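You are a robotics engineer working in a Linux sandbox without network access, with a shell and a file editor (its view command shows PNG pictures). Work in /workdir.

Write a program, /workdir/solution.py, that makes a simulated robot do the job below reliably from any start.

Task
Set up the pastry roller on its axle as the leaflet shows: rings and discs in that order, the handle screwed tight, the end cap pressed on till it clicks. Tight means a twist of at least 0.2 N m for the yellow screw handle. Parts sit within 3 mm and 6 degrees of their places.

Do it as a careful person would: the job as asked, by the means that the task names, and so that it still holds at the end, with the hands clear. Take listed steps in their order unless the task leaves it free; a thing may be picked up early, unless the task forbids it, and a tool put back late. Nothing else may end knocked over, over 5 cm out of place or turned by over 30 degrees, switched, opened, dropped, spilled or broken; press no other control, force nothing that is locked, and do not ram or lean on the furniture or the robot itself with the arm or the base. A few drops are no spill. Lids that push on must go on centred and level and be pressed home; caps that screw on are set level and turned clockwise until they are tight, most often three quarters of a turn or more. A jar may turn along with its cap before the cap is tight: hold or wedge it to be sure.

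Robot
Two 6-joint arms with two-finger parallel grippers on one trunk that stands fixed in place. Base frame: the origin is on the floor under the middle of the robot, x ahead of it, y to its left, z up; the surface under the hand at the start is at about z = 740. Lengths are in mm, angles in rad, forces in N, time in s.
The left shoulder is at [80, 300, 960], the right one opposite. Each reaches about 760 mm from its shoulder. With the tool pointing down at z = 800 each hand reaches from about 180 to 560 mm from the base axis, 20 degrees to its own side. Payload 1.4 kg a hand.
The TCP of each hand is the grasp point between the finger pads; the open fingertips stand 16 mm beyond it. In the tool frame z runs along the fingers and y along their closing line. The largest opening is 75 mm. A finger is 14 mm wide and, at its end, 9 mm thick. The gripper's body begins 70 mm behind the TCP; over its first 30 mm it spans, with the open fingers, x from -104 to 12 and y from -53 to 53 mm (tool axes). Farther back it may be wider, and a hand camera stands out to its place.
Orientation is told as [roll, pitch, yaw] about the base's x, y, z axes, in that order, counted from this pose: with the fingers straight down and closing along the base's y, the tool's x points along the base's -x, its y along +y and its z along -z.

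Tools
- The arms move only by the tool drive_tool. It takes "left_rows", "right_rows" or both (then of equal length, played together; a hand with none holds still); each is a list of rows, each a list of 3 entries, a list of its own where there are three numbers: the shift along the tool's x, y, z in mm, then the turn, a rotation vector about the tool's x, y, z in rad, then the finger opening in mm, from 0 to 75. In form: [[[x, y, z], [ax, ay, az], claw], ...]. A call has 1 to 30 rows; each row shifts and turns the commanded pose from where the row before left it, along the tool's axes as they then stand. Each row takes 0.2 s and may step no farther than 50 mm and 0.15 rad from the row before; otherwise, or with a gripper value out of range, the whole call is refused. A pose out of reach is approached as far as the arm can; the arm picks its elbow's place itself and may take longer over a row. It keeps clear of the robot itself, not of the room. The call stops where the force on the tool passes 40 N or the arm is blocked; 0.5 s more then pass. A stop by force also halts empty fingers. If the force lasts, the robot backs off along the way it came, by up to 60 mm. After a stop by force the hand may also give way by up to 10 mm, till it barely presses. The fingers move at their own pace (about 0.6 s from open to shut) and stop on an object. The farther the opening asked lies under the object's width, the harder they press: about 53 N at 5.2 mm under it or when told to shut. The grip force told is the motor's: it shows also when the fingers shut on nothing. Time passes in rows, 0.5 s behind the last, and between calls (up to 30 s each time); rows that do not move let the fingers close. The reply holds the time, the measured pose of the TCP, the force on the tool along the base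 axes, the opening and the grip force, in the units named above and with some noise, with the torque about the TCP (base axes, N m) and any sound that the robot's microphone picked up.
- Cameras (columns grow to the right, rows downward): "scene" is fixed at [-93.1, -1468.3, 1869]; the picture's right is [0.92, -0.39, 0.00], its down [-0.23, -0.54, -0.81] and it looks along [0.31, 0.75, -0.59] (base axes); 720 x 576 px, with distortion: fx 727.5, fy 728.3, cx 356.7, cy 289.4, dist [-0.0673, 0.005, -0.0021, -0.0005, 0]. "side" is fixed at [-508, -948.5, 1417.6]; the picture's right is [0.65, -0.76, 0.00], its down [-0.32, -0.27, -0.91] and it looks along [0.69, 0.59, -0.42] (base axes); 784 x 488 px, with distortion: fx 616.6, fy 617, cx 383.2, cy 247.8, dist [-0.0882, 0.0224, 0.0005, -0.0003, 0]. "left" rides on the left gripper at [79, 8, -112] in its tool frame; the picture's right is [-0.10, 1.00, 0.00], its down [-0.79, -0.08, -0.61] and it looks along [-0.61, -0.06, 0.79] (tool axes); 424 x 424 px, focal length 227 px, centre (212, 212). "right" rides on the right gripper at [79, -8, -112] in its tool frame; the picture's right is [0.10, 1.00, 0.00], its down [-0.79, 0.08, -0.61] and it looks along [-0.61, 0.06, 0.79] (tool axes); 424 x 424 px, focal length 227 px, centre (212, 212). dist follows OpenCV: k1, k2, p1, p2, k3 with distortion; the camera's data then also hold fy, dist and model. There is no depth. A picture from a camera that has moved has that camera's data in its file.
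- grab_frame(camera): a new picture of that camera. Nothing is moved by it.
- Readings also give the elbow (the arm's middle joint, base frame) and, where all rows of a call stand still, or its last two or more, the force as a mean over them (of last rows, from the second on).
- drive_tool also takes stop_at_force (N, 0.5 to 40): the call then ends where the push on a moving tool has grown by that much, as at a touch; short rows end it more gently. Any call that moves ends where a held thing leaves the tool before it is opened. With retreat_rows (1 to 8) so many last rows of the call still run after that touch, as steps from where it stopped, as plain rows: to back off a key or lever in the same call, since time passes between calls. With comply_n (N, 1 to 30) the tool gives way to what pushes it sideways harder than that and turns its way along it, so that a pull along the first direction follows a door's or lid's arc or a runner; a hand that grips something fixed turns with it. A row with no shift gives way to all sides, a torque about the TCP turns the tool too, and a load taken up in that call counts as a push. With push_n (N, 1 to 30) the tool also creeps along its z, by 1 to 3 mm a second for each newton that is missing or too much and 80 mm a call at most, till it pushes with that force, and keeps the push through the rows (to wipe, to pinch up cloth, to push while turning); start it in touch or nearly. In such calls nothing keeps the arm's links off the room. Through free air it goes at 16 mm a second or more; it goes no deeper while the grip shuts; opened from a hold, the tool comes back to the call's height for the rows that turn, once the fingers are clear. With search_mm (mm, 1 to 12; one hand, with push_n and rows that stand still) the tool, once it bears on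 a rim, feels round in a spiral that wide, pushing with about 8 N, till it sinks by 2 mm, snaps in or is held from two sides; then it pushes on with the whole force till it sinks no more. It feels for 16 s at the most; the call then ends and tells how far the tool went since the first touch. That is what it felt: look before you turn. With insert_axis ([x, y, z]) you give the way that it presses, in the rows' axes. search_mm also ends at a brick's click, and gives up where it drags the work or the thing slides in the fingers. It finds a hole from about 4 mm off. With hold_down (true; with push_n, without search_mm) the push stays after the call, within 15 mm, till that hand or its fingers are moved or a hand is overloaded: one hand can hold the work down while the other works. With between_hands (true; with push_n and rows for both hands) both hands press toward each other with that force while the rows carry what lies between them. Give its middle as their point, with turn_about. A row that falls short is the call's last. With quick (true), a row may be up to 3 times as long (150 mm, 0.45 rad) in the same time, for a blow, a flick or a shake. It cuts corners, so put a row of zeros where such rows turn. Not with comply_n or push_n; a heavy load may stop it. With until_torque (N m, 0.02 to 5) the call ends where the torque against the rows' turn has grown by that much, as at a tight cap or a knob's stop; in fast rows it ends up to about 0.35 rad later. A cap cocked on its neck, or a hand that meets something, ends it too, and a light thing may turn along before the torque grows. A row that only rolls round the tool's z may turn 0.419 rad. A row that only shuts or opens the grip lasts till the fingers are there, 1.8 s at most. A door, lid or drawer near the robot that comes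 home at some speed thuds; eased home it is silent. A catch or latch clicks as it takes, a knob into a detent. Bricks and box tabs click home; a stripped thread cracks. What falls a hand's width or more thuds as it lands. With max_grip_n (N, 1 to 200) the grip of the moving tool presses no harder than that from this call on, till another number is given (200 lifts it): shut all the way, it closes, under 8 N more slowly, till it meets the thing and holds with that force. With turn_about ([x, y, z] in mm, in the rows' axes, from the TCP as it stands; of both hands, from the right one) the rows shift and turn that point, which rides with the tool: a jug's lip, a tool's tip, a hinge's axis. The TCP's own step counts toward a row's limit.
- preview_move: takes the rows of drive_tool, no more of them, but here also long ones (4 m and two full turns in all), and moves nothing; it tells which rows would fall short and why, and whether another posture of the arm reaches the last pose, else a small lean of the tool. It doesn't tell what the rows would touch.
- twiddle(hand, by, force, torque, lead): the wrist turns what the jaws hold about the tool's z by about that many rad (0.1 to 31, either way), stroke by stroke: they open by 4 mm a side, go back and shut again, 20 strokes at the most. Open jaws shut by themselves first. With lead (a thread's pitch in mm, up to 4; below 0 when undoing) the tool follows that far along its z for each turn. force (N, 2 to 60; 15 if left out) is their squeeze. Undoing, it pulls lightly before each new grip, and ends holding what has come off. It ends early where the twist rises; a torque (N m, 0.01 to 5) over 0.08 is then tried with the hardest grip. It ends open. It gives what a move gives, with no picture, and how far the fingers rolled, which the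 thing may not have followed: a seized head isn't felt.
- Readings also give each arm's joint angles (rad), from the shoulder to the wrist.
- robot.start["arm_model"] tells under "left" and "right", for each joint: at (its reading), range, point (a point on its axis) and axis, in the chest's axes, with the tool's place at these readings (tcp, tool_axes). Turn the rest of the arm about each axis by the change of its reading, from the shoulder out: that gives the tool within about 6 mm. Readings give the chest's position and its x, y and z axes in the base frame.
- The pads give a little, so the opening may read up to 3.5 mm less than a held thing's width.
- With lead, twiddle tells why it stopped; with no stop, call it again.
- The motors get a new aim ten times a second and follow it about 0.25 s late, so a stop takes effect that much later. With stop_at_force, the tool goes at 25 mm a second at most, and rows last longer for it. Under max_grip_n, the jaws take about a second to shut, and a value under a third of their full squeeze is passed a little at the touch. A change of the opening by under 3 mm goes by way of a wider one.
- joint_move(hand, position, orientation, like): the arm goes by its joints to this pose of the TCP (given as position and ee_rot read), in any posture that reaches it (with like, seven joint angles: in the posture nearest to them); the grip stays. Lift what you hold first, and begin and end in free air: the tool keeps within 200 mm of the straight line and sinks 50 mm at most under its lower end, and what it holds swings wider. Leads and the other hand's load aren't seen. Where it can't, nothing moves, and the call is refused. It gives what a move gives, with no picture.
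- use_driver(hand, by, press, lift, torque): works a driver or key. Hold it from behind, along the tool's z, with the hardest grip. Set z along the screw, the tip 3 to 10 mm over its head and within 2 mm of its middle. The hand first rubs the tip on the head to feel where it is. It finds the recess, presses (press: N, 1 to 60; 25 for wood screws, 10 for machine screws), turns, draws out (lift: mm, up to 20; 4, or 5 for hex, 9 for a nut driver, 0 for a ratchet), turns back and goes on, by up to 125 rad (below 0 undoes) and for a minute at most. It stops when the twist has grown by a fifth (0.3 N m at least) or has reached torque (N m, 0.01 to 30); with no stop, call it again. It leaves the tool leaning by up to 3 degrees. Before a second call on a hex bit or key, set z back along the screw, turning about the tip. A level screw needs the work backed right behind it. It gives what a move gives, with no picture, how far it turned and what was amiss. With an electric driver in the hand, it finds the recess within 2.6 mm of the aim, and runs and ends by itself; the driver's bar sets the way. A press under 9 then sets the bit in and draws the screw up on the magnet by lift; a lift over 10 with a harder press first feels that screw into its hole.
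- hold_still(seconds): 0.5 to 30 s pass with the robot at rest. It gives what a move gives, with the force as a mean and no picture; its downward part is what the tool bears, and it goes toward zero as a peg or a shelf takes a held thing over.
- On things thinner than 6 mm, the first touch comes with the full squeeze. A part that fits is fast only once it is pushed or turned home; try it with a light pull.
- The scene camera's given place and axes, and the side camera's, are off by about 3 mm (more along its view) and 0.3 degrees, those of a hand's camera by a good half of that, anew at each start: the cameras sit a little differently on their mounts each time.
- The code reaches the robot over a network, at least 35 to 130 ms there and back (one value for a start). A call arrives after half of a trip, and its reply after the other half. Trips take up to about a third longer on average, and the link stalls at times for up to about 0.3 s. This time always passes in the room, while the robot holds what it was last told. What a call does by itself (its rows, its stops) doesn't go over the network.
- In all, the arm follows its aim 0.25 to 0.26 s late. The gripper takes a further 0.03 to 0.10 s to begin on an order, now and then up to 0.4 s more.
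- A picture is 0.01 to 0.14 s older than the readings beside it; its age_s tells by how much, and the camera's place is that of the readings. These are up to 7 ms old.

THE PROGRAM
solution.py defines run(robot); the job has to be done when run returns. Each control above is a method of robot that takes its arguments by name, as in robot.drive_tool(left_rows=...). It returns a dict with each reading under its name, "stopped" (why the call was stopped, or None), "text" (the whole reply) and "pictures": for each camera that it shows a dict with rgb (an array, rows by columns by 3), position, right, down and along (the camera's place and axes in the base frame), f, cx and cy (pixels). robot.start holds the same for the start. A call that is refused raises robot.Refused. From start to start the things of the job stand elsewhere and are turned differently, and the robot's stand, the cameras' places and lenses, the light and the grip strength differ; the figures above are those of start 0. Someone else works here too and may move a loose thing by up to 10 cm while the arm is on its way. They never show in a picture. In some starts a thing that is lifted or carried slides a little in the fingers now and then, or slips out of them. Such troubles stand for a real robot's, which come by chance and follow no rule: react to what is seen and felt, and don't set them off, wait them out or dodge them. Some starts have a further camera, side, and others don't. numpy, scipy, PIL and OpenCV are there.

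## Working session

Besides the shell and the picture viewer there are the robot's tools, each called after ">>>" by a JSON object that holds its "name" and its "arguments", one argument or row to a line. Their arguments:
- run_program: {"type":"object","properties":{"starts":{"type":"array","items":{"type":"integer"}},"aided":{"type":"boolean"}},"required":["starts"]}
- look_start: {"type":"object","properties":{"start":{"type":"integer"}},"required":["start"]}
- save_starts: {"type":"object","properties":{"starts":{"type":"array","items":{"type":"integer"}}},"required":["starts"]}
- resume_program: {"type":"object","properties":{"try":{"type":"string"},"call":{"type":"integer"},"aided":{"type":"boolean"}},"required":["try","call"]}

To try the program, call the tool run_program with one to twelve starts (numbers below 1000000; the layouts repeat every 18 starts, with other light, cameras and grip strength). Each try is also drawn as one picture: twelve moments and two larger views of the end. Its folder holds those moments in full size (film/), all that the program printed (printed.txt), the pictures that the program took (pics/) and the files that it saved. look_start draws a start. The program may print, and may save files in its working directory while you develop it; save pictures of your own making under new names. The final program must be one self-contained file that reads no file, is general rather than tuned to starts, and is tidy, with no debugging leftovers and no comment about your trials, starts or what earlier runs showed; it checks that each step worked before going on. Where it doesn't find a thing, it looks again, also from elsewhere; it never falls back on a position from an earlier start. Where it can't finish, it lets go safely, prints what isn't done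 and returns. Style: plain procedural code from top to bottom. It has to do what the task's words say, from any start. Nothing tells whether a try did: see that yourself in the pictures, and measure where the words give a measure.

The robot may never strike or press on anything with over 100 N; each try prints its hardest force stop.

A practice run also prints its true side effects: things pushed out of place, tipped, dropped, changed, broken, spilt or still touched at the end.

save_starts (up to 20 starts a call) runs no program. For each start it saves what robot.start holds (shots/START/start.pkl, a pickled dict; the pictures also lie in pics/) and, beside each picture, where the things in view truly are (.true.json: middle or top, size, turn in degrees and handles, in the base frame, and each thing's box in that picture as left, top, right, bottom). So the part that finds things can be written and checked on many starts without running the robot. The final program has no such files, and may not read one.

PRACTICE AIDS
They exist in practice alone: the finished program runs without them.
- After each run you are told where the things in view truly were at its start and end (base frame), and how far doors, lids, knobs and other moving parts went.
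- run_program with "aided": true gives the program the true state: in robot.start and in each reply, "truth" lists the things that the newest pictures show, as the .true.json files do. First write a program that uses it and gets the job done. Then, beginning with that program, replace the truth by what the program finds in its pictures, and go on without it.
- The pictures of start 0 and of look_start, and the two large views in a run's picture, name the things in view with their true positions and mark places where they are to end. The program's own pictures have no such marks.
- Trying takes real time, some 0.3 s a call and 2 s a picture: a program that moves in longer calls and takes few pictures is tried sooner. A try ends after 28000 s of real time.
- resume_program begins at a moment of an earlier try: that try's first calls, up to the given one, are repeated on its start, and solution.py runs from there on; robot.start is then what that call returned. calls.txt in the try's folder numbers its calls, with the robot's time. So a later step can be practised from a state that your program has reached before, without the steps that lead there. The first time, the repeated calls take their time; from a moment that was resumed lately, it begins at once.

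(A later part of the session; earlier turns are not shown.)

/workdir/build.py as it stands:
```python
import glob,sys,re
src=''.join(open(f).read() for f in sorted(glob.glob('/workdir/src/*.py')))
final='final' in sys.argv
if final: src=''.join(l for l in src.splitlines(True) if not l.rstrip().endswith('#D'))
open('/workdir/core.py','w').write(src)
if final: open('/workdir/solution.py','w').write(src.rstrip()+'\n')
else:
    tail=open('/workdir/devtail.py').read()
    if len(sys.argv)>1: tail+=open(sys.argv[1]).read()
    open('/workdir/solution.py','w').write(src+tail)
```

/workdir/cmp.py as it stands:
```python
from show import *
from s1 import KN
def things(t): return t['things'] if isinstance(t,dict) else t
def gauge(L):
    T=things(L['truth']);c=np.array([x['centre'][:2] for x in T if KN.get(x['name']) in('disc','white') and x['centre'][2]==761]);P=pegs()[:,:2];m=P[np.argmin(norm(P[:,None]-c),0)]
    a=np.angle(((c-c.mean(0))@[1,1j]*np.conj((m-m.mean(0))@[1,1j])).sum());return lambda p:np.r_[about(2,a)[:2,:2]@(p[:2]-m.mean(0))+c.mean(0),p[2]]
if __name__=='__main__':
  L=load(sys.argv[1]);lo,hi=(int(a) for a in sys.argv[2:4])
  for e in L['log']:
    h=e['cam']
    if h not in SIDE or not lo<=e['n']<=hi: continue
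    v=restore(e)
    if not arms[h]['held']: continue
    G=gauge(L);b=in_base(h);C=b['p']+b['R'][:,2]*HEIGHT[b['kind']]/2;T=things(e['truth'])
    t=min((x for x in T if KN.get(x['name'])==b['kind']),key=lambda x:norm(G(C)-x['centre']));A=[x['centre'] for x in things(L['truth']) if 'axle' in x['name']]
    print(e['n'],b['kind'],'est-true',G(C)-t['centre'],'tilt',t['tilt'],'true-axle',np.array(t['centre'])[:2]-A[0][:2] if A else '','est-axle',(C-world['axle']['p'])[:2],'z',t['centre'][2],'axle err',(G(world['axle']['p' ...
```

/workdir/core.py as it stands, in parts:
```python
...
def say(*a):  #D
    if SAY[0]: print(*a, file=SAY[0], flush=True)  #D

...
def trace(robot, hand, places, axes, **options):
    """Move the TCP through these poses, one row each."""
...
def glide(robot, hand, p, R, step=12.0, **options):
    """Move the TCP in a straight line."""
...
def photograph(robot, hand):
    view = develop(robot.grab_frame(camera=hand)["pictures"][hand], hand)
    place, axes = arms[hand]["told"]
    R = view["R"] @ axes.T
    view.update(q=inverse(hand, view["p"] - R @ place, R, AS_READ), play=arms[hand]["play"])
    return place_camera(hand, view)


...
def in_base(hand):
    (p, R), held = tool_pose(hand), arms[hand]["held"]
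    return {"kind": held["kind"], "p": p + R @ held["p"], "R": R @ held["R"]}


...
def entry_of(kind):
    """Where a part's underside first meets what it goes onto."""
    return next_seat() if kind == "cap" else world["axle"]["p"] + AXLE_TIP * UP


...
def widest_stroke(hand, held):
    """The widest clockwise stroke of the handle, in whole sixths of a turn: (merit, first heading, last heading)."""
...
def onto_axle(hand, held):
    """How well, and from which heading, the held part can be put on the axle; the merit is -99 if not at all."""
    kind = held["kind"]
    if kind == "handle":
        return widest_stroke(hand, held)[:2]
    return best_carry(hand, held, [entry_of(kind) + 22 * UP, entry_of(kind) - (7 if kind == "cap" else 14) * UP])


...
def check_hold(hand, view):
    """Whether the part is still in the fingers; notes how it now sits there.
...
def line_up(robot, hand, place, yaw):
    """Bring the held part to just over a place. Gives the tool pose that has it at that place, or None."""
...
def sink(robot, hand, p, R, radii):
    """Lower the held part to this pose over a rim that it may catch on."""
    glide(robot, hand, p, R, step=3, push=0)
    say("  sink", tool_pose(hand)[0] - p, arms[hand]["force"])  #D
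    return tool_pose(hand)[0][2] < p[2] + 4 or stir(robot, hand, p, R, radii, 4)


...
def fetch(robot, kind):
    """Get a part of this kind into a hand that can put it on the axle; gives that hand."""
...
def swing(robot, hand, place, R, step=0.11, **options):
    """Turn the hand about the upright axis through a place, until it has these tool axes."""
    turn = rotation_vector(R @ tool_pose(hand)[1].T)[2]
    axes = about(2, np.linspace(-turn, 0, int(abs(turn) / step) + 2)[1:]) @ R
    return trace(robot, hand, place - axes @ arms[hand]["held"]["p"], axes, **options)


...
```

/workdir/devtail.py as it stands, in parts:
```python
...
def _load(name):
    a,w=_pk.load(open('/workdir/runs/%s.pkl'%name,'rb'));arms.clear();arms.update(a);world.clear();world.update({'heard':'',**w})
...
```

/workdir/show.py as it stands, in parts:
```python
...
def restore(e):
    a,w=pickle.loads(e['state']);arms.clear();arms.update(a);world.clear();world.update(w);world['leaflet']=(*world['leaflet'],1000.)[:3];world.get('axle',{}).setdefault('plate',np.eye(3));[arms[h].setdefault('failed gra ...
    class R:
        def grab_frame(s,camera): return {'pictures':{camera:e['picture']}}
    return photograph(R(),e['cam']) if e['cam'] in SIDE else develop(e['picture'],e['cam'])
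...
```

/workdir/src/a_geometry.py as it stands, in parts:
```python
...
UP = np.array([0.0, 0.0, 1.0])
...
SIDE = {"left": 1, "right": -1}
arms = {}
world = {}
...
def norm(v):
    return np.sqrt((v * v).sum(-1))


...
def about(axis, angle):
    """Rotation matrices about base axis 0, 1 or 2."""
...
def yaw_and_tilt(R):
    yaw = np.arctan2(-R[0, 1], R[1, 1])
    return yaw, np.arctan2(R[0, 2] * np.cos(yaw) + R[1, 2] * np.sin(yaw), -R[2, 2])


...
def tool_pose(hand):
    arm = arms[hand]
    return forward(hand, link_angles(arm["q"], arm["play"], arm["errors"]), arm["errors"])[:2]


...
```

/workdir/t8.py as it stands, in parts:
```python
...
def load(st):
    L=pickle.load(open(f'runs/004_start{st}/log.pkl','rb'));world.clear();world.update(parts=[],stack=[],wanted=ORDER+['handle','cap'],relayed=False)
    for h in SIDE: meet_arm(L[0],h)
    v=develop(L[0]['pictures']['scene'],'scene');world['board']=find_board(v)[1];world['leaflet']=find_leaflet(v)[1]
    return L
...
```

```bash
cd /workdir; awk '/SAVED a_10/{f=1} f' runs/025_start97/say.txt | grep -v settle | cut -c1-200 | head -50; for d in runs/02[125]_*; do echo $d $(grep -h "  thread" $d/say.txt | cut -c1-100 | tr '\n' ' ') $(awk '/SAVED a_9/{f=1} /SAVED a_10/{f=0} f' $d/say.txt | grep -E "  sink|  stir" | cut -c1-40 | tr '\n' ' '); done
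```

```text
SAVED a_10 at call 445
PLAN cap [ 524.63 -256.8   740.  ] ('right', np.float64(0.09271119955351477), np.float64(0.5235987755982988), None)
  travel right 2 22.0 [ 522.14 -257.03  803.86]
 [447] picture right
  bearing [1.21 0.47 7.03] [-1.06  1.8   0.3 ] [0.   0.52] [103]
  seen cap [ 522.07 -257.06  740.  ] [-2.56 -0.26  0.  ] [0. 0. 1.] 1.00 True [0.84 0.55 1.  ]
  grip 26.2 [ 0.1  -0.97 -1.02]
 [455] picture right
  hold [ 6.74  0.03 16.69] [0.18 0.08 0.  ] [ 0.    0.01 -0.  ] 0.86 0.86 26.2
  travel right 2 22.0 [ 543.26 -142.47 1031.92]
 [457] picture right
  hold [ 6.92  0.11 16.69] [ 0.02  0.1  -0.08] [ 0.  0. -0.] 0.82 0.82 26.2
  bearing [ 0.51 -0.22  1.3 ] [-0.07 -0.01  0.03] [1.   0.57] [280]
  refit 34 [-0.13  0.13 -1.51  0.35  0.29  0.23  0.32 -0.95] rms 0.85
 [459] picture right
  hold [ 6.94  0.2  16.61] [ 0.03 -0.03 -0.05] [ 0. -0. -0.] 0.85 0.85 26.2
  sink [0.09 0.46 2.45] [3.  1.4 0.9]
  press 10 [ 0.49  0.07 -8.04] [-3.   0.   4.8] 
  press 15 [ 0.95  0.41 -8.85] [-1.3 -0.9  7.3] 
 [467] NOTE ['heard: snap']
  press 20 [  1.03   0.58 -10.31] [-2.1 -0.9 11.5]  snap
 [468] NOTE ['heard: pop']
 [472] picture right
  on axle cap [ 2.55  0.88 13.5 ] [0.   0.01 1.  ] 0.86 3
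  travel right 1 22.0 [ 415.24 -140.55 1067.01]
 [474] picture right
  bearing [ 1.54 -1.13  0.46] [0.19 0.34 0.3 ] [0.98 0.46] [283]
  refit 35 [-0.34  0.58 -0.16 -1.18 -1.05 -1.77  1.64 -0.79] rms 0.86
  on axle cap [ 0.35 -0.32  1.54] [ 0. -0.  1.] 1.00 1
  travel left 1 22.0 [ 215.45  459.59 1069.25]
  travel right 1 22.0 [ 213.99 -453.68 1068.08]
calls 476 real 1619.4647271633148 cpu 139.904896165
runs/021_start54 thread False [ 1.26 -1.95 -6.32] [-2.7 0. 1.6] [-0.12 -0.06 0.08] sink [1.18 0.69 2. ] [ 2.8 -1.8 2.5]
runs/021_start57 thread False [ 1.93 -1.73 -6.96] [-2.9 -3.6 -0.9] [-0.04 -0.11 0.08] sink [1.33 0.24 7.05] [2.7 0.3 2.7] stir 2 [1.76 0.51 7.03] [2.6 0.9 3.4] stir 4 [ 1.53 -0.17 6.51] [4.5 0.4 3.
runs/021_start60 thread False [-0.53 -0.47 -6.88] [-1. -2. -1.4] [-0.03 -0.08 0.03] sink [ 3.02 -1.57 6.91] [1. 0.8 3.2] stir 2 [ 0.65 -1.1 6.61] [ 1.3 -1.4 stir 4 [ 1.02 -1.42 7.33] [ 1.4 -2.2
runs/021_start64 thread False [-1.09 -2.25 -7.83] [-2. 0.1 1. ] [-0.09 0.05 0.04] sink [1.54 0.41 1.43] [-1. 1. 0.9]
runs/021_start65 thread False [ 1.32 -0.61 -8.21] [-3.7 -2.9 1.3] [0.02 0.02 0.06] sink [ 0.6 -0.37 1.32] [2.2 0.6 1.2]
runs/021_start66 thread False [-0.93 -1.99 -6.21] [-5.2 0.7 -1.1] [-0.31 -0.04 0.09] sink [ 3.01 -1.02 9.34] [ 2.1 -2.3 2 stir 2 [ 1.75 -2.26 8.74] [ 4. -2.7 stir 4 [ 2.56 -1.86 9. ] [ 2.2 -3.2
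runs/021_start67 thread False [ 0.75 0.29 -7.27] [-2.5 -3.5 -1.8] [ 0. -0.22 0.07] sink [1.56 0.95 7.01] [ 2.9 -0.4 2.3] stir 2 [ 0.6 -0.3 6.47] [ 0.4 -0.1 stir 4 [1.52 0.25 6.6 ] [3.2 0.5 3.9]
runs/021_start68 thread False [ 0.78 -1.05 -6.65] [-2.7 -4.4 0.2] [ 0.02 -0.13 0.03] sink [2.53 2.04 7.49] [3.2 0.2 4.4] stir 2 [2.28 0.31 7.29] [2.9 0.8 3.1] stir 4 [0.97 1.44 7.17] [ 0.4 -0.8 3.
runs/021_start69 thread False [ 3.17 0.14 -6.21] [-1.6 -3.7 -1.5] [ 0.04 -0.34 0.07] sink [3.1 2.67 8.11] [2.7 0.8 4.6] stir 2 [ 0.6 -0.07 7.21] [ 0.5 -0.2 stir 4 [2.23 0.18 8.17] [5.3 0.4 4.7]
runs/021_start70 thread False [ 1.34 -0.81 -9.42] [-1.7 -0.3 -0.4] [-0.07 -0.14 0.07] sink [ 1.34 -0.91 5.01] [ 0.7 -1.7 5 stir 2 [ 0.44 -0.92 5.37] [ 1.3 -1.6 stir 4 [-0.9 -0.62 5.15] [ 1.7 -1.4
runs/022_start73 thread False [ 2.54 -0.56 -5.84] [-3. -4.4 -1. ] [-0.04 -0.29 0.09] sink [1.67 0.99 8.55] [4.9 1.3 3.9] stir 2 [ 1.07 -0.38 8.38] [2.2 0. 2. stir 4 [1.6 0.65 8.46] [0.8 0. 3.4]
runs/022_start74 thread False [ 1.39 -0.41 -6.74] [-1.1 -2.6 -1. ] [-0.15 -0.13 0.11] sink [1.46 1.46 7.23] [ 3.5 -0.3 2.5] stir 2 [1.12 0.22 7.86] [1.1 0.2 2.8] stir 4 [1.32 0.01 8.1 ] [ 4.5 -0.7 4.
runs/022_start75 thread False [ 2.62 -1.2 -6.59] [-2.2 -5.1 0.5] [-0.07 -0.09 0.09] sink [2.75 0.82 7.4 ] [ 2.6 -1.3 3. ] stir 2 [2.81 0.9 7.67] [ 4.9 -0.7 3. stir 4 [2.08 1. 7.15] [ 4.6 -0.8 4.
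runs/022_start76
runs/022_start77 thread False [ 0.42 -0.65 -5.86] [ 0.8 -0.4 3.7] [-0.1 0.16 0.02] sink [ 0.02 -0.29 2.7 ] [ 2.7 -0.6 1
runs/022_start78 thread False [-0.01 0.48 -6. ] [-3.6 -2.6 -1.3] [ 0.01 -0.17 0.05] sink [ 4.01 -0.44 7.29] [-1. -1.4 5 stir 2 [ 1.75 -0.01 7.9 ] [ 1.5 -1.4 stir 4 [0.44 0.09 7.89] [ 0.9 -2.3 3.
runs/022_start79 thread False [ 0.15 -0.79 -8.08] [-2.2 -3.9 -0.1] [-0.06 0.02 0.06] sink [-1.09 -1.06 -0.53] [0.8 0.4 0.5] sink [-1.02 1.13 2.55] [ 0.9 -0.3 0
runs/022_start80
runs/022_start81 thread False [ 0.31 -0.23 -7.56] [-2.3 -1.4 -0.2] [-0.16 -0.14 0.05] sink [ 2.76 -0.71 6.37] [ 1. -1.5 5 stir 2 [ 1.52 -1.13 6.49] [ 1.6 -0.3 stir 4 [ 1.46 -0.68 6.83] [ 2. -2.3
runs/022_start84 thread False [-0.04 -1.87 -6.99] [-3.3 1.3 0.8] [-0.14 0.1 0.06] sink [0.29 0.79 2.76] [ 2. -3.8 2.4]
runs/022_start87 thread False [ 1.13 -0.36 -6.28] [-0.4 -4.7 -0.8] [ 0.08 -0.09 0.04] sink [1.46 1.63 6.96] [ 0.5 -0.8 4. ] stir 2 [ 1.74 -0.05 7.64] [2.2 0.3 4. stir 4 [ 1.69 -0.06 7.75] [3.3 0.2 3.
runs/022_start89 thread False [ 2.27 -0.33 -7.66] [-2.5 -4.2 0.1] [-0.01 -0.2 0.04] sink [0.59 1.32 1.62] [3.4 1.2 1.9]
runs/025_start102 thread False [-0.94 -1.9 -6.14] [-4.9 -0.4 2.1] [-0.02 0.04 0.07] sink [1.69 0.74 3.64] [ 1.1 -3. 2.5]
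runs/025_start104 thread False [ 1.05 -1.27 -6.22] [-1.5 -4.1 0.3] [-0.02 -0.12 0.09] sink [2.2 2.7 8.22] [ 2.4 -1.4 5.4] stir 2 [0.81 0.06 8.25] [ 3.9 -0.8 4. stir 4 [1.86 0.05 8.04] [1.2 0.4 3.4]
runs/025_start105 thread False [-2. -1.29 -6.44] [-4.9 1.1 0.7] [0.04 0.04 0.07] sink [0.14 0.39 3.46] [ 0.8 -3.3 2.9]
runs/025_start107 thread False [ 1.48 -0.47 -6.91] [-0.7 -3.8 -1.5] [ 0.02 -0.14 0.04] sink [0.76 0.66 7.49] [4.3 1.8 3.8] stir 2 [1.25 0.72 6.67] [ 2.7 -0.1 3. stir 4 [ 0.94 -0.2 6.66] [0.6 0.2 2.
runs/025_start116 thread False [ 0.35 -1.72 -6.95] [-2. -1.6 1.3] [-0.09 -0.03 0.04] sink [ 0.82 -0.84 3.68] [3.5 0.7 2.1]
runs/025_start90
runs/025_start92 thread False [-1.56 -0.62 -7.72] [-6.9 3.6 2.5] [0.1 0.09 0.08] sink [ 0.36 -0.78 2.39] [ 3.4 -4.7 2
runs/025_start94 thread False [ 1.28 -1.42 -6.96] [-1.2 -1.4 3.2] [-0.06 -0.03 0.07] sink [-1.21 2.3 1.05] [ 0.2 -0.1 2
runs/025_start95 thread False [-1.62 -3.54 -4.06] [-3.7 1.2 0.9] [ 0.01 -0.02 0.03] sink [ 3.15 -3.17 7.08] [ 1.7 -2.6 3 stir 2 [ 1.53 -1.65 6.05] [ 2.8 -2.7 stir 4 [ 1.78 -2.18 6.45] [ 2.1 -2.1
runs/025_start97 thread False [ 0.88 -1.07 -7.66] [-4.4 -2.9 -0.8] [-0.03 -0.13 0.06] sink [ 1.43 -1.12 0.22] [-0.7 0.2 0 sink [-0.55 0.85 2.99] [5.1 1.7 2.7]
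runs/025_start98 thread False [ 1.98 -0.49 -7.7 ] [-1. -3.2 -0.4] [-0.12 -0.28 0.07] sink [1.09 1.84 7.32] [ 2.3 -0.1 2.9] stir 2 [1.64 0.28 6.92] [3.7 0.8 4.9] stir 4 [0.5 0.45 7.07] [ 0.7 -1. 4.
runs/025_start99 thread False [-0.21 -1.88 -6.68] [-1.2 -1.5 -1.2] [-0.14 -0.08 0.08] sink [ 1.65 -0.71 7.04] [ 0.3 -0.6 5 stir 2 [ 1.67 -0.87 7.02] [ 1.3 -2.1 stir 4 [ 0.28 -0.31 6.94] [ 1.3 -1.7
```

```bash
cd /workdir; cat x7.py; sed -n 1,30p ev.py; grep -n "^29[0-9]\|^30[0-9]\|^31[0-9]" runs/025_start95/calls.txt | cut -c1-140 | head -30; cat t50.py; cat t54.py
```

```text
@_wrap
def run(robot):
    world.clear();world['heard']=''
    for h in SIDE: meet_arm(robot.start,h)
    out=[];g=np.random.default_rng(0);S=np.array([[-70,-425,790],[160,425,850]])
    def parkit(h):
        yaw=.8*SIDE[h];p=np.array([60,300*SIDE[h],1070])+220*heading(np.float64(yaw));follow(robot,h,eased(h,arms[h]['q'],inverse(h,p,attitude(yaw,.35),AS_READ)))
    for h in SIDE: parkit(h)
    for h in SIDE:
      n=0
      while n<200:
        yaw=g.uniform(-3,3);tilt=g.uniform(-.6,1.05);claw=float(g.choice([72,72,48,0]));R=attitude(yaw,tilt)
        down=g.random()<.5;d=-UP if down else np.array([-1.,0,0])
        p=np.array([g.uniform(120,260),g.uniform(-330,330),g.uniform(755,880)])
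        P=p+np.arange(-60,61,3)[:,None]*d;q=inverse(h,P,np.array([R]*len(P)),AS_READ)
        c,r=arm_balls(h,q,claw);gap=(outside(np.maximum(S[0]-c,c-S[1]))-r).min(1)
        if gap[0]<25 or gap.min()>-3: continue
        k=np.argmax(gap<0);P=P[k]+np.arange(-17,10)[:,None]*3*d;q=inverse(h,P,np.array([R]*len(P)),AS_READ)
        if not ((q>JOINT_LOW+.03)&(q<JOINT_HIGH-.03)).all() or q[:,2].min()<.5: continue
        way=np.linspace(arms[h]['q'],inverse(h,P[0]+[40,0,120],R,AS_READ),3);pp,RR,_=forward(h,way,AS_READ);pp=np.vstack([pp,P]);RR=np.concatenate([RR,[R]*len(P)])
        rows=[[((pp[i+1]-pp[i])@RR[i]).tolist(),rotation_vector(RR[i].T@RR[i+1]).tolist(),claw] for i in range(len(pp)-1)]
        try: r=robot.r.preview_move(**{h+'_rows':rows})
        except robot.Refused as e: print(e);continue
        n+=1;out.append((h,yaw,tilt,claw,P,[l for l in r['text'].split('\n') if l.split(':')[0] not in _STD]))
    _pk.dump(out,open('probe.pkl','wb'))
# notable events in the logs of a run
import re,sys,glob,numpy as np
def vecs(l): return [np.array(x.split(),float) for x in re.findall(r'\[([-\d\.e\+ ]+)\]',l)]
for f in sorted(glob.glob('/workdir/runs/%s*/say.txt'%sys.argv[1])):
    out=[];kind='';n=0;stir=0;fresh=False
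    for l in open(f):
        m=re.match(r' \[(\d+)\]',l)
        if m: n=int(m.group(1))
        if l.startswith('PLAN'): kind=l.split()[1];out.append(kind[0]+('L' if 'left' in l else 'R' if 'right' in l else '-')+('*' if 'array' in l else ''))
        elif l.startswith('  grip'): fresh=True
        elif l.startswith('  hold'):
            v=vecs(l);sc=float(l.split(']')[-1].split()[1])
            if np.linalg.norm(v[1])>3 or np.linalg.norm(v[2])>.09 or sc<.6: out.append('<%d %s %.0fmm %.2frad %.2f>'%(n,'gripoff' if fresh else 'slid',np.linalg.norm(v[1]),np.linalg.norm(v[2]),sc))
            fresh=False
        elif l.startswith('  seen'):
            v=vecs(l);sc=float(l.split(']')[3].split()[0])
            if np.linalg.norm(v[1])>6 or sc<.7: out.append('<%d seen %.0fmm %.2f>'%(n,np.linalg.norm(v[1]),sc))
        elif l.startswith('  on axle'):
            v=vecs(l);sc=float(l.split(']')[2].split()[0])
            if np.linalg.norm(v[0])>2.6 or sc<.65: out.append('<%d axle %s %.2f>'%(n,v[0].round(0),sc))
        elif l.startswith('  stir'): out.append('s')
        elif l.startswith('  thread'): out.append('thr%.0f'%vecs(l)[0][2])
        elif l.startswith('  twist'): out.append('T%.2f'%float(l.split()[1]))
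        elif l.startswith('  press') and 'snap' in l: out.append('snap'+l.split()[1])
        elif 'SEARCH' in l: out.append('SEARCH-'+l.split()[1])
        elif l.startswith('DRAG'): out.append('DRAG')
        elif 'NO WAY' in l or 'no room' in l: out.append('<%d %s>'%(n,l.strip()[:7]))
        elif 'NOTE' in l and 'snap' not in l and 'torque grew' not in l: (out.append('<%s>'%l.strip()[:130]) if sum('NOTE' in o for o in out)<3 else out.append('!'))
        elif l.startswith('calls'): out.append('| '+' '.join(x[:4] for x in l.split()))
    print(f.split('/')[-2],*out)
290:290 578.7 s drive_tool
291:291 578.7 s grab_frame
292:292 585.2 s drive_tool
293:293 586.2 s drive_tool
294:294 592.1 s drive_tool
295:295 596.0 s drive_tool
296:296 596.0 s grab_frame
297:297 597.8 s drive_tool
298:298 599.5 s drive_tool
299:299 600.3 s drive_tool
300:300 601.5 s drive_tool
301:301 602.7 s drive_tool
302:302 604.1 s drive_tool
303:303 604.2 s grab_frame
304:304 611.0 s drive_tool
305:305 612.4 s drive_tool
306:306 612.5 s grab_frame
307:307 613.7 s drive_tool
308:308 613.8 s grab_frame
309:309 614.6 s drive_tool
310:310 616.3 s drive_tool
311:311 619.5 s drive_tool
312:312 622.8 s drive_tool
313:313 625.4 s drive_tool
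314:314 625.5 s grab_frame
315:315 626.5 s drive_tool
316:316 627.8 s drive_tool
317:317 630.5 s drive_tool
318:318 631.3 s drive_tool
319:319 632.1 s drive_tool
from cmp import *
T=[]
for a in sys.argv[1:]:
    run,n=a.split(':');L=load(run);e=[e for e in L['log'] if e['n']==int(n)][0];v=restore(e);h=e['cam']
    th=[world['board']]+fixtures()+world['parts']
    if h in SIDE and arms[h]['held']: th.append(in_base(h))
    T.append(tile(e,v,th,[62,0,362,260],1.6,' '+run))
sheet(T,3)
from cmp import *
import re
pos=[];neg=[]
for f in sorted(glob.glob('runs/02[12]*/say.txt')):
    run=f.split('/')[1];L=load(run);E={e['n']:e for e in L['log']};n=0;discs=0
    for l in open(f):
        m=re.match(r' \[(\d+)\] picture',l)
        if m: n=int(m.group(1))
        if l.startswith('  on axle white'):
            v=restore(E[n]);g=on_the_axle(v,'white');pos.append((run[-2:],n,round(float(g['score']),2),round(g['p'][2]-seat_of('white')[2],1)))
        if l.startswith('  on axle disc'):
            v=restore(E[n])
            if len(world['stack'])==7:
                g=on_the_axle(v,'disc');world['stack'].append({**g,'p':seat_of('disc')})
                g=on_the_axle(v,'white');neg.append((run[-2:],n,round(float(g['score']),2),round(g['p'][2]-seat_of('white')[2],1)))
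print(*[ '%s:%d %.2f %.1f |'%p for p in pos]);print();print(*['%s:%d %.2f %.1f |'%p for p in neg])
```

```bash
cd /workdir; cat > x8.py <<'EOF'
def shake(robot, hand, reach):
    p, R = tool_pose(hand); ends=[]
    side = np.cross(UP, np.cross(R[:,1], UP)); 
    for way in (side, np.cross(UP, side)):
        ends=[]
        for s in (1,-1,0):
            a = tool_pose(hand)[0]; b = p + s*reach*way
            places = np.vstack([np.linspace(a,b,5)[1:], [b]])
            trace(robot, hand, places, np.array([R]*len(places)), push=0)
            ends.append(tool_pose(hand)[0]-p)
            say("  shake", s, ends[-1], arms[hand]["force"])
        say("  SPAN", norm(ends[0]-ends[1]))
@_wrap
def run(robot):
    _load('025_start95/a_9')
    hand = fetch(robot,'handle'); arm=arms[hand]; tip=entry_of('handle')
    for attempt,off in enumerate([(0,0,0),(0,0,0),(4,0,0),(0,4,0),(-4,0,0),(0,-4,0)]):
        merit,yaw = onto_axle(hand, arm['held'])
        p,R = line_up(robot,hand,tip+off,yaw)
        _, first, last = widest_stroke(hand, arm["held"]); stroke=first-last
        sink(robot, hand, p - 8 * UP, R, ())
        say(" REST", off, in_base(hand)["p"]-tip, stroke)
        shake(robot,hand,6)
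        place = np.r_[(tip+off)[:2], in_base(hand)["p"][2]]
        ok = swing(robot, hand, place, about(2,-stroke)@R, push=4, until_torque=0.4)
        say(" TURNED", ok, in_base(hand)["p"]-tip, arm['force'])
        v=photograph(robot,hand);check_hold(hand,v)
        shake(robot,hand,6)
        swing(robot, hand, place, about(2, 0.1) @ R, push=0)
        glide(robot, hand, p + 22 * UP, R, step=6, push=0)
        say(" UP", in_base(hand)["p"]-tip, arm['force'])
EOF
python3 build.py x8.py
```

```text
(no output)
```

>>> {"name": "resume_program", "arguments": {
  "try": "025_start95",
  "call": 291,
  "aided": true
}}

```text
start 95: the program ran to its end; ended at 586 s after 2 calls; force stops 0; side effects: roller axle tipped; roller axle on the floor; roller guide on the floor; picture: runs/026_start95/film.png
truly, at the start (base frame, mm): white guide ring middle [427.0, 0.0, 761.0], turned -45.0 degrees; yellow fluted disc middle [244.0, 61.0, 761.0], turned -45.0 degrees; orange ribbed ring middle [449.0, -141.0, 749.0], turned -163.0 degrees; yellow fluted disc middle [366.0, 61.0, 761.0], turned -45.0 degrees; green dotted ring middle [672.0, -44.0, 749.0], turned 24.0 degrees; yellow fluted disc middle [487.0, 61.0, 761.0], turned -45.0 degrees; blue grooved ring middle [564.0, 22.0, 749.0], turned 110.0 degrees; yellow fluted disc middle [305.0, 0.0, 761.0], turned -45.0 degrees; white guide ring middle [365.0, 183.0, 761.0], turned -45.0 degrees; yellow screw handle middle [599.0, -91.0, 772.0], turned -43.0 degrees; black end cap middle [547.0, 220.0, 749.0], turned -137.0 degrees; wooden peg board middle [366.0, 61.0, 751.0], turned -45.0 degrees; roller axle middle [509.0, -102.0, 844.0], turned -45.0 degrees; yellow pineapple cookie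 middle [164.0, 249.0, 757.0], turned -45.0 degrees; brown cocoa cookie middle [211.0, 296.0, 757.0], turned -45.0 degrees; brown cocoa cookie middle [117.0, 202.0, 757.0], turned -45.0 degrees
truly, at the end (base frame, mm): white guide ring middle [431.0, 0.0, 761.0], turned -16.0 degrees; yellow fluted disc middle [247.0, 59.0, 761.0], turned -44.0 degrees; orange ribbed ring middle [449.0, -141.0, 749.0], turned -163.0 degrees; yellow fluted disc middle [369.0, 61.0, 761.0], turned -44.0 degrees; green dotted ring middle [676.0, 134.0, 764.0], turned 53.0 degrees; yellow fluted disc middle [491.0, 63.0, 761.0], turned -44.0 degrees; blue grooved ring middle [564.0, 22.0, 749.0], turned 110.0 degrees; yellow fluted disc middle [523.0, -240.0, 745.0], turned -108.0 degrees; white guide ring middle [755.0, -371.0, 26.0], turned -3.0 degrees; yellow screw handle middle [582.0, -101.0, 772.0], turned -62.0 degrees; black end cap middle [547.0, 220.0, 749.0], turned -137.0 degrees; brown cocoa cookie middle [257.0, 436.0, 757.0], turned -45.0 degrees; yellow pineapple cookie middle [211.0, 389.0, 757.0], turned -45.0 degrees; yellow pineapple cookie middle [304.0, 389.0, 757.0], turned -45.0 degrees; white sugar cookie middle [164.0, 342.0, 757.0], turned -45.0 degrees; brown cocoa cookie middle [211.0, 296.0, 757.0], turned -45.0 degrees
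        ~~~~^^^^^^^^^^^^^^^^^^
  File "solution.py", line 1659, in take
    ready(robot, hand)
    ~~~~~^^^^^^^^^^^^^
  File "solution.py", line 1371, in ready
    make_room(robot, hand)
    ~~~~~~~~~^^^^^^^^^^^^^
  File "solution.py", line 1365, in make_room
    raise Unfinished(f"the {other} arm cannot be moved out of the way")
<run_path>.Unfinished: the right arm cannot be moved out of the way
```

```bash
cd /workdir; sed -i "s#_load('025_start95/a_9')#survey(robot)#" x8.py; python3 build.py x8.py; tail -20 runs/026_start95/say.txt | cut -c1-160
```

```text
Traceback (most recent call last):
  File "solution.py", line 1925, in run
    try: body(r)
         ~~~~^^^
  File "solution.py", line 1952, in run
    hand = fetch(robot,'handle'); arm=arms[hand]; tip=entry_of('handle')
  File "solution.py", line 1680, in fetch
    elif take(robot, part, way):
         ~~~~^^^^^^^^^^^^^^^^^^
  File "solution.py", line 1659, in take
    ready(robot, hand)
    ~~~~~^^^^^^^^^^^^^
  File "solution.py", line 1371, in ready
    make_room(robot, hand)
    ~~~~~~~~~^^^^^^^^^^^^^
  File "solution.py", line 1365, in make_room
    raise Unfinished(f"the {other} arm cannot be moved out of the way")
<run_path>.Unfinished: the right arm cannot be moved out of the way

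calls 2 real 3.410642147064209 cpu 1.120047043
```

>>> {"name": "run_program", "arguments": {
  "starts": [95,104],
  "aided": true
}}

```text
start 95: the program ran to its end; ended at 376 s after 178 calls; force stops 0; side effects: roller handle is still touched; picture: runs/027_start95/film.png
truly, at the start (base frame, mm): white guide ring middle [427.0, 0.0, 761.0], turned -45.0 degrees; yellow fluted disc middle [244.0, 61.0, 761.0], turned -45.0 degrees; orange ribbed ring middle [449.0, -141.0, 749.0], turned -163.0 degrees; yellow fluted disc middle [366.0, 61.0, 761.0], turned -45.0 degrees; green dotted ring middle [672.0, -44.0, 749.0], turned 24.0 degrees; yellow fluted disc middle [487.0, 61.0, 761.0], turned -45.0 degrees; blue grooved ring middle [564.0, 22.0, 749.0], turned 110.0 degrees; yellow fluted disc middle [305.0, 0.0, 761.0], turned -45.0 degrees; white guide ring middle [365.0, 183.0, 761.0], turned -45.0 degrees; yellow screw handle middle [599.0, -91.0, 772.0], turned -43.0 degrees; black end cap middle [547.0, 220.0, 749.0], turned -137.0 degrees; wooden peg board middle [366.0, 61.0, 751.0], turned -45.0 degrees; roller axle middle [509.0, -102.0, 844.0], turned -45.0 degrees; yellow pineapple cookie middle [164.0, 249.0, 757.0], turned -45.0 degrees; brown cocoa cookie middle [211.0, 296.0, 757.0], turned -45.0 degrees; brown cocoa cookie middle [117.0, 202.0, 757.0], turned -45.0 degrees
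truly, at the end (base frame, mm): white guide ring middle [427.0, 0.0, 761.0], turned -45.0 degrees; yellow fluted disc middle [244.0, 61.0, 761.0], turned -45.0 degrees; orange ribbed ring middle [449.0, -141.0, 749.0], turned -163.0 degrees; yellow fluted disc middle [366.0, 61.0, 761.0], turned -45.0 degrees; green dotted ring middle [672.0, -44.0, 749.0], turned 24.0 degrees; yellow fluted disc middle [487.0, 61.0, 761.0], turned -45.0 degrees; blue grooved ring middle [564.0, 22.0, 749.0], turned 110.0 degrees; yellow fluted disc middle [305.0, 0.0, 761.0], turned -45.0 degrees; white guide ring middle [365.0, 183.0, 761.0], turned -45.0 degrees; yellow screw handle middle [509.0, -112.0, 994.0], turned -7.0 degrees; black end cap middle [547.0, 220.0, 749.0], turned -137.0 degrees; roller axle middle [509.0, -102.0, 844.0], turned -45.0 degrees; brown cocoa cookie middle [257.0, 436.0, 757.0], turned -45.0 degrees; yellow pineapple cookie middle [211.0, 389.0, 757.0], turned -45.0 degrees; yellow pineapple cookie middle [304.0, 389.0, 757.0], turned -45.0 degrees; white sugar cookie middle [164.0, 342.0, 757.0], turned -45.0 degrees

start 104: the program ran to its end; ended at 385 s after 180 calls; force stops 0; side effects: roller handle is still touched; picture: runs/027_start104/film.png
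truly, at the start (base frame, mm): white guide ring middle [412.0, 31.0, 761.0], turned -48.0 degrees; yellow fluted disc middle [233.0, 101.0, 761.0], turned -48.0 degrees; orange ribbed ring middle [271.0, 283.0, 749.0], turned -75.0 degrees; yellow fluted disc middle [355.0, 95.0, 761.0], turned -48.0 degrees; green dotted ring middle [567.0, -90.0, 749.0], turned -149.0 degrees; yellow fluted disc middle [476.0, 89.0, 761.0], turned -48.0 degrees; blue grooved ring middle [538.0, 207.0, 749.0], turned -132.0 degrees; yellow fluted disc middle [291.0, 37.0, 761.0], turned -48.0 degrees; white guide ring middle [361.0, 217.0, 761.0], turned -48.0 degrees; yellow screw handle middle [557.0, 16.0, 772.0], turned 65.0 degrees; black end cap middle [619.0, -29.0, 749.0], turned 129.0 degrees; wooden peg board middle [355.0, 95.0, 751.0], turned -48.0 degrees; roller axle middle [474.0, -66.0, 844.0], turned -45.0 degrees; yellow pineapple cookie middle [129.0, 284.0, 757.0], turned -45.0 degrees; brown cocoa cookie middle [175.0, 331.0, 757.0], turned -45.0 degrees; long cookie tray middle [152.0, 354.0, 744.0], turned -45.0 degrees
truly, at the end (base frame, mm): white guide ring middle [412.0, 31.0, 761.0], turned -48.0 degrees; yellow fluted disc middle [233.0, 101.0, 761.0], turned -48.0 degrees; orange ribbed ring middle [271.0, 283.0, 749.0], turned -75.0 degrees; yellow fluted disc middle [355.0, 95.0, 761.0], turned -48.0 degrees; green dotted ring middle [567.0, -90.0, 749.0], turned -149.0 degrees; yellow fluted disc middle [476.0, 89.0, 761.0], turned -48.0 degrees; blue grooved ring middle [538.0, 207.0, 749.0], turned -132.0 degrees; yellow fluted disc middle [291.0, 37.0, 761.0], turned -48.0 degrees; white guide ring middle [361.0, 217.0, 761.0], turned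 -48.0 degrees; yellow screw handle middle [475.0, -76.0, 989.0], turned 177.0 degrees; black end cap middle [619.0, -29.0, 749.0], turned 129.0 degrees; roller axle middle [474.0, -66.0, 844.0], turned -45.0 degrees; brown cocoa cookie middle [222.0, 471.0, 757.0], turned -45.0 degrees; yellow pineapple cookie middle [175.0, 424.0, 757.0], turned -45.0 degrees; yellow pineapple cookie middle [269.0, 424.0, 757.0], turned -45.0 degrees; wooden peg board middle [355.0, 95.0, 751.0], turned -48.0 degrees
```

```bash
cd /workdir; for s in 95 104; do awk '/^PLAN/{f=1} f' runs/027_start$s/say.txt | grep -E "PLAN|REST|TURNED|SPAN|UP|bearing|NOTE|hold" | cut -c1-130; echo; done
```

```text
PLAN handle [607.1  -94.21 740.  ] ('right', np.float64(1.4505169716163961), np.float64(0.9599310885968813), None)
  bearing [-1.16 -6.16 -1.98] [ 0.34 -0.1  -0.41] [0.4  0.8  0.   0.   0.   0.42] [243]
PLAN handle [607.17 -91.38 740.  ] ('right', np.float64(0.9956124866179328), np.float64(0.7853981633974483), None)
  bearing [ 0.68 -1.88  0.04] [ 0.1   0.19 -0.02] [0.   0.85 0.   0.   0.   0.83] [164]
  hold [26.97  0.13 29.96] [-0.9   0.14  0.6 ] [-0.02  0.01  0.02] 0.65 0.77 25.4
  hold [26.07  0.27 30.56] [-0.03  0.01  0.14] [-0. -0.  0.] 0.76 0.76 25.4
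  bearing [-2.7  -1.46  0.02] [ 0.   -0.12 -0.4 ] [0.83 0.74 0.94 0.94 0.93 0.98] [342]
  hold [26.05  0.28 30.7 ] [-0.02  0.    0.06] [-0. -0.  0.] 0.75 0.75 25.4
 REST (0, 0, 0) [-0.07 -1.12 -5.77] 2.0943951023931953
  SPAN 6.130414257609726
  SPAN 6.290923448121786
 TURNED True [ 2.07 -3.64 -7.29] [0.1 0.5 4.1]
  hold [26.03  0.29 30.76] [ 0.2  -0.27 -0.33] [-0.01 -0.01  0.01] 0.67 0.78 24.9
  SPAN 4.89971600362743
  SPAN 5.955963511978545
 UP [ 3.01 -0.35 20.31] [ 1.9 -0.8 -0.8]
  hold [26.23  0.02 30.43] [-0.06  0.85 -0.08] [ 0.02 -0.02 -0.02] 0.68 0.77 24.8
  bearing [-1.91 -0.45 -0.72] [ 0.02  0.02 -0.21] [0.84 0.81 0.99 0.94 0.96 1.  ] [376]
  hold [26.17  0.87 30.35] [ 0.11 -0.12 -0.05] [-0.    0.02  0.  ] 0.74 0.74 24.8
 REST (0, 0, 0) [ 2.79  3.9  -0.74] 2.0943951023931953
  SPAN 8.154593030513258
  SPAN 9.888220190103501
 TURNED True [ 3.28 -1.43 -0.68] [1.2 0.1 2.6]
  hold [26.27  0.75 30.3 ] [ 0.08 -0.33  0.26] [-0.01 -0.01  0.01] 0.73 0.73 24.4
  SPAN 10.71834534433884
  SPAN 11.785398375589722
 UP [-0.27  0.25 17.03] [ 0.9 -0.8 -0.9]
  hold [26.35  0.41 30.55] [ 0.16  0.43 -0.2 ] [ 0. -0. -0.] 0.71 0.77 24.3
  bearing [-2.19  0.02 -0.43] [ 0.04 -0.05 -0.18] [0.86 0.85 0.93 0.97 0.91 0.93] [362]
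  hold [26.52  0.85 30.35] [-0.05 -0.16 -0.18] [ 0.01  0.   -0.01] 0.66 0.83 24.3
 REST (4, 0, 0) [ 6.23  0.83 -0.59] 2.0943951023931953
  SPAN 11.064689173682078
  SPAN 12.9990456358778
 TURNED True [ 0.48 -0.35 -6.53] [-2.7 -3.5 -2.6]
  hold [26.47  0.69 30.17] [-1.31 -0.18  1.1 ] [ 0.02 -0.   -0.02] 0.79 0.90 23.5
  SPAN 5.050126073289324
  SPAN 6.022721669305863
 UP [ 4.75  0.44 23.87] [3.4 1.4 0.7]
  hold [25.15  0.51 31.26] [ 2.9  -0.39  4.63] [-0.01  0.01  0.01] 0.65 0.89 22.8
  bearing [-2.2  -0.66  0.97] [-0.05 -0.09 -0.32] [0.86 0.87 0.98 0.95 0.96 0.97] [424]
  hold [28.05  0.12 35.9 ] [-0.05 -0.03  0.33] [-0.  0.  0.] 0.90 0.90 22.8
 REST (0, 4, 0) [-0.52  3.81 -6.87] 2.0943951023931957
  SPAN 5.824709177520237
  SPAN 5.344479772579598
 TURNED True [ 2.86 -1.15 -7.76] [-2.6 -2.8  2.1]
  hold [28.    0.09 36.23] [ 0.01 -0.36  0.26] [-0.    0.01  0.  ] 0.91 0.91 22.8
  SPAN 5.21350149448941
  SPAN 6.089219664467931
 UP [-0.74  2.59 15.87] [5.6 0.3 0.6]
  hold [28.01 -0.28 36.49] [-0.1   0.33  0.32] [-0.   -0.01  0.  ] 0.92 0.92 22.8
  bearing [-1.1   0.03 -0.69] [ 0.04  0.04 -0.09] [0.88 0.84 0.99 0.98 0.95 0.98] [399]
  hold [27.91  0.06 36.81] [ 0.01  0.   -0.01] [ 0. -0. -0.] 0.89 0.89 22.8
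 REST (-4, 0, 0) [-3.15  0.82 -1.98] 2.0943951023931957
  SPAN 10.584112167429256
  SPAN 8.943591988291036
 TURNED True [-1.63  1.31 -2.03] [-4.2 -3.9  0.1]
  hold [27.92  0.06 36.8 ] [ 0.04 -0.37  0.14] [-0.    0.01  0.  ] 0.89 0.89 22.8
  SPAN 10.328602481378288
  SPAN 9.777559177002228
 UP [-4.17  0.54 19.26] [ 6.  -0.4  2.1]
  hold [27.96 -0.32 36.94] [2.27 0.36 1.98] [-0.   -0.01  0.  ] 0.83 0.91 22.8
  bearing [-2.08  0.19 -0.15] [ 0.1  -0.09 -0.12] [0.83 0.79 0.97 0.92 0.97 0.98] [377]
  hold [30.23  0.04 38.92] [ 0.07  0.05 -0.06] [ 0. -0. -0.] 0.91 0.91 22.8
 REST (0, -4, 0) [ 1.4  -2.9  -1.93] 2.0943951023931957
  SPAN 10.54490314971032
  SPAN 11.149786780013157
 TURNED True [ 0.95 -2.23 -1.88] [-2.8 -2.6 -0.2]
  hold [30.3   0.09 38.86] [ 0.14 -0.41  0.09] [-0.    0.01  0.  ] 0.89 0.89 22.8
  SPAN 11.90873334203202
  SPAN 9.516600542218017
 UP [-0.44 -4.32 20.16] [ 1.2 -0.1 -0.9]

PLAN handle [557.06   4.37 740.  ] ('right', np.float64(1.4707255871989584), np.float64(0.8726646259971648), None)
  bearing [-4.25 -5.08  4.32] [-0.42 -0.82 -1.26] [0.58 0.07 0.   0.   0.83 0.77] [204]
PLAN handle [558.4   4.9 740. ] ('right', np.float64(-0.28237044002249545), np.float64(0.7853981633974483), None)
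  bearing [0. 0. 0.] [0. 0. 0.] [0. 0. 0. 0. 0. 0.] [0]
  hold [26.34 -0.18 28.53] [-1.27 -0.15  0.96] [-0.01  0.    0.01] 0.65 0.65 24.8
  hold [25.07 -0.33 29.49] [-0.67  1.05  2.67] [-0. -0.  0.] 0.63 0.78 25.0
  bearing [ 0.05 -0.3   0.35] [-0.19  0.15 -0.16] [0.79 0.91 0.98 0.9  0.94 0.74] [475]
  hold [24.4   0.72 32.16] [ 0.49 -0.37 -1.44] [-0.01 -0.02  0.01] 0.66 0.83 25.0
 REST (0, 0, 0) [ 2.69  1.24 -0.55] 2.0943951023931953
  SPAN 9.141432296785066
  SPAN 10.454312015161744
 TURNED True [-0.28 -1.85 -6.24] [-0.9 -3.3  1. ]
  hold [24.9   0.35 30.73] [ 0.15 -0.06  0.2 ] [-0.    0.01  0.  ] 0.75 0.75 24.9
  SPAN 4.499960020872739
  SPAN 6.254813920829034
 UP [-0.19 -0.57 20.76] [ 0.7  0.  -0.6]
  hold [25.05  0.3  30.92] [-0.03  0.38  0.13] [-0.   -0.01  0.  ] 0.67 0.67 24.6
  bearing [-0.77 -1.01  0.18] [-0.08 -0.03 -0.3 ] [0.79 0.92 0.97 0.98 0.97 0.79] [483]
  hold [25.02  0.67 31.05] [ 0.1   0.18 -0.11] [ 0.    0.01 -0.  ] 0.58 0.73 24.6
 REST (0, 0, 0) [ 1.75  3.36 -0.71] 2.0943951023931953
  SPAN 10.204136263623939
  SPAN 11.591996029137984
 TURNED True [ 0.42 -2.27 -5.9 ] [-1.8 -4.2 -1.1]
  hold [25.12  0.85 30.94] [ 0.32 -0.08 -0.33] [ 0.  0. -0.] 0.72 0.72 24.3
  SPAN 5.355594407620244
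  SPAN 5.8396202463532125
 UP [-0.34 -1.05 19.99] [ 2.1  0.4 -0.2]
  hold [25.44  0.77 30.61] [-0.06  0.08  0.08] [-0.   -0.01  0.  ] 0.70 0.70 24.0
  bearing [-0.51 -0.1   0.26] [-0.03 -0.01 -0.15] [0.79 0.92 0.97 0.95 0.92 0.64] [475]
  hold [25.38  0.85 30.69] [0.03 0.13 0.  ] [-0. -0.  0.] 0.71 0.71 24.0
 REST (4, 0, 0) [5.62 0.65 0.18] 2.0943951023931953
  SPAN 10.321057080246627
  SPAN 11.405698888886096
 TURNED True [ 3.11 -2.95  0.48] [-2.3 -3.6 -0.1]
  hold [25.41  0.98 30.7 ] [ 0.34 -0.22 -0.37] [-0. -0.  0.] 0.68 0.80 23.9
  SPAN 11.484179208099755
  SPAN 11.08797883431011
 UP [ 2.76 -2.76 19.  ] [ 1.6 -0.1 -0.4]
  hold [25.75  0.77 30.33] [-0.17  0.16 -0.03] [ 0.01 -0.   -0.01] 0.64 0.71 24.2
  bearing [-0.34 -1.    0.28] [-0.08  0.01 -0.33] [0.82 0.93 0.97 0.95 0.91 0.78] [490]
  hold [25.58  0.92 30.29] [-0.06  0.09  0.4 ] [-0. -0.  0.] 0.64 0.64 24.2
 REST (0, 4, 0) [ 0.56  3.42 -5.52] 2.0943951023931953
  SPAN 5.404269837541396
  SPAN 5.244080895485215
 TURNED True [ 1.68 -0.96 -6.67] [-2.4 -3.9  0.6]
  hold [25.52  1.01 30.69] [ 0.25 -0.42 -0.89] [ 0.01  0.01 -0.01] 0.62 0.88 23.1
  SPAN 5.228739112559973
  SPAN 5.801934052441956
 UP [ 0.17  2.09 18.61] [ 2.6  0.6 -0.7]
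  hold [25.77  0.59 29.81] [-0.14  0.14  0.51] [-0.01 -0.    0.01] 0.81 0.81 23.0
  bearing [-1.08  0.42 -0.69] [-0.    0.03 -0.16] [0.79 0.92 0.96 0.98 0.98 0.79] [486]
  hold [25.62  0.73 30.32] [-0.07 -0.01  0.26] [-0.01  0.    0.01] 0.80 0.80 23.0
 REST (-4, 0, 0) [-1.38  2.07 -0.69] 2.0943951023931953
  SPAN 9.168035184202699
  SPAN 8.608180344466504
 TURNED True [ 0.3  -2.17 -6.42] [ 0.4 -2.5 -0.8]
  hold [25.55  0.72 30.57] [ 0.19 -0.18  0.08] [-0.  0.  0.] 0.84 0.84 22.9
  SPAN 4.533741436063159
  SPAN 5.566252172075241
 UP [-3.92 -0.72 19.4 ] [-0.4  0.3 -0.8]
  hold [25.74  0.54 30.65] [-0.04  0.13  0.08] [-0. -0.  0.] 0.78 0.78 22.9
  bearing [-0.76 -0.13  0.08] [-0.01 -0.05 -0.12] [0.75 0.91 0.96 0.96 0.98 0.78] [477]
  hold [25.7   0.67 30.74] [-0.02 -0.01  0.07] [-0. -0.  0.] 0.79 0.79 22.9
 REST (0, -4, 0) [ 2.6  -0.57 -0.15] 2.0943951023931953
  SPAN 8.182982058387466
  SPAN 9.934278067491313
 TURNED True [ 2.67 -1.69 -0.93] [-1.3 -1.5  4.3]
  hold [25.68  0.65 30.8 ] [ 0.17 -0.14  0.03] [ 0.  0. -0.] 0.81 0.81 23.1
  SPAN 6.169446895044213
  SPAN 9.184289927732227
 UP [ 1.14 -5.09 16.56] [ 5.8 -0.2  0.7]
```

```bash
cd /workdir; cat cmp.py | head -30; cat > t62.py <<'EOF'
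from cmp import *
for run in sys.argv[1:]:
    L=load(run);ax=[t for t in L['truth'] if 'axle' in t['name']] if L['truth'] else []
    for e in L['log']:
        if e['cam'] not in SIDE: continue
        v=restore(e);h=e['cam']
        if not arms[h]['held'] or arms[h]['held']['kind']!='handle': continue
        T={t['name']:t for t in e['truth']}
        if 'yellow screw handle' not in T: continue
        check_hold(h,v)
        b=in_base(h);m=b['p']+32*b['R'][:,2]-world['axle']['p'];t=np.array(T['yellow screw handle']['middle'])-np.array([*ax[0]['middle'][:2],740])
        y=yaw_and_tilt(tool_pose(h)[1])
        print(e['n'],m,t,'err(fwd,side,z)',(t-m)@about(2,y[0]),b['R'][:,2],np.degrees(y).round())
EOF
python3 t62.py 027_start95 027_start104
```

```text
from show import *
from s1 import KN
def things(t): return t['things'] if isinstance(t,dict) else t
def gauge(L):
    T=things(L['truth']);c=np.array([x['centre'][:2] for x in T if KN.get(x['name']) in('disc','white') and x['centre'][2]==761]);P=pegs()[:,:2];m=P[np.argmin(norm(P[:,None]-c),0)]
    a=np.angle(((c-c.mean(0))@[1,1j]*np.conj((m-m.mean(0))@[1,1j])).sum());return lambda p:np.r_[about(2,a)[:2,:2]@(p[:2]-m.mean(0))+c.mean(0),p[2]]
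if __name__=='__main__':
  L=load(sys.argv[1]);lo,hi=(int(a) for a in sys.argv[2:4])
  for e in L['log']:
    h=e['cam']
    if h not in SIDE or not lo<=e['n']<=hi: continue
    v=restore(e)
    if not arms[h]['held']: continue
    G=gauge(L);b=in_base(h);C=b['p']+b['R'][:,2]*HEIGHT[b['kind']]/2;T=things(e['truth'])
    t=min((x for x in T if KN.get(x['name'])==b['kind']),key=lambda x:norm(G(C)-x['centre']));A=[x['centre'] for x in things(L['truth']) if 'axle' in x['name']]
    print(e['n'],b['kind'],'est-true',G(C)-t['centre'],'tilt',t['tilt'],'true-axle',np.array(t['centre'])[:2]-A[0][:2] if A else '','est-axle',(C-world['axle']['p'])[:2],'z',t['centre'][2],'axle err',(G(world['axle']['p'])-A[0])[:2] if A else '')Traceback (most recent call last):
  File "/workdir/t62.py", line 11, in <module>
    b=in_base(h);m=b['p']+32*b['R'][:,2]-world['axle']['p'];t=np.array(T['yellow screw handle']['middle'])-np.array([*ax[0]['middle'][:2],740])
                                                                       ~~~~~~~~~~~~~~~~~~~~~~~~^^^^^^^^^^
KeyError: 'middle'
```

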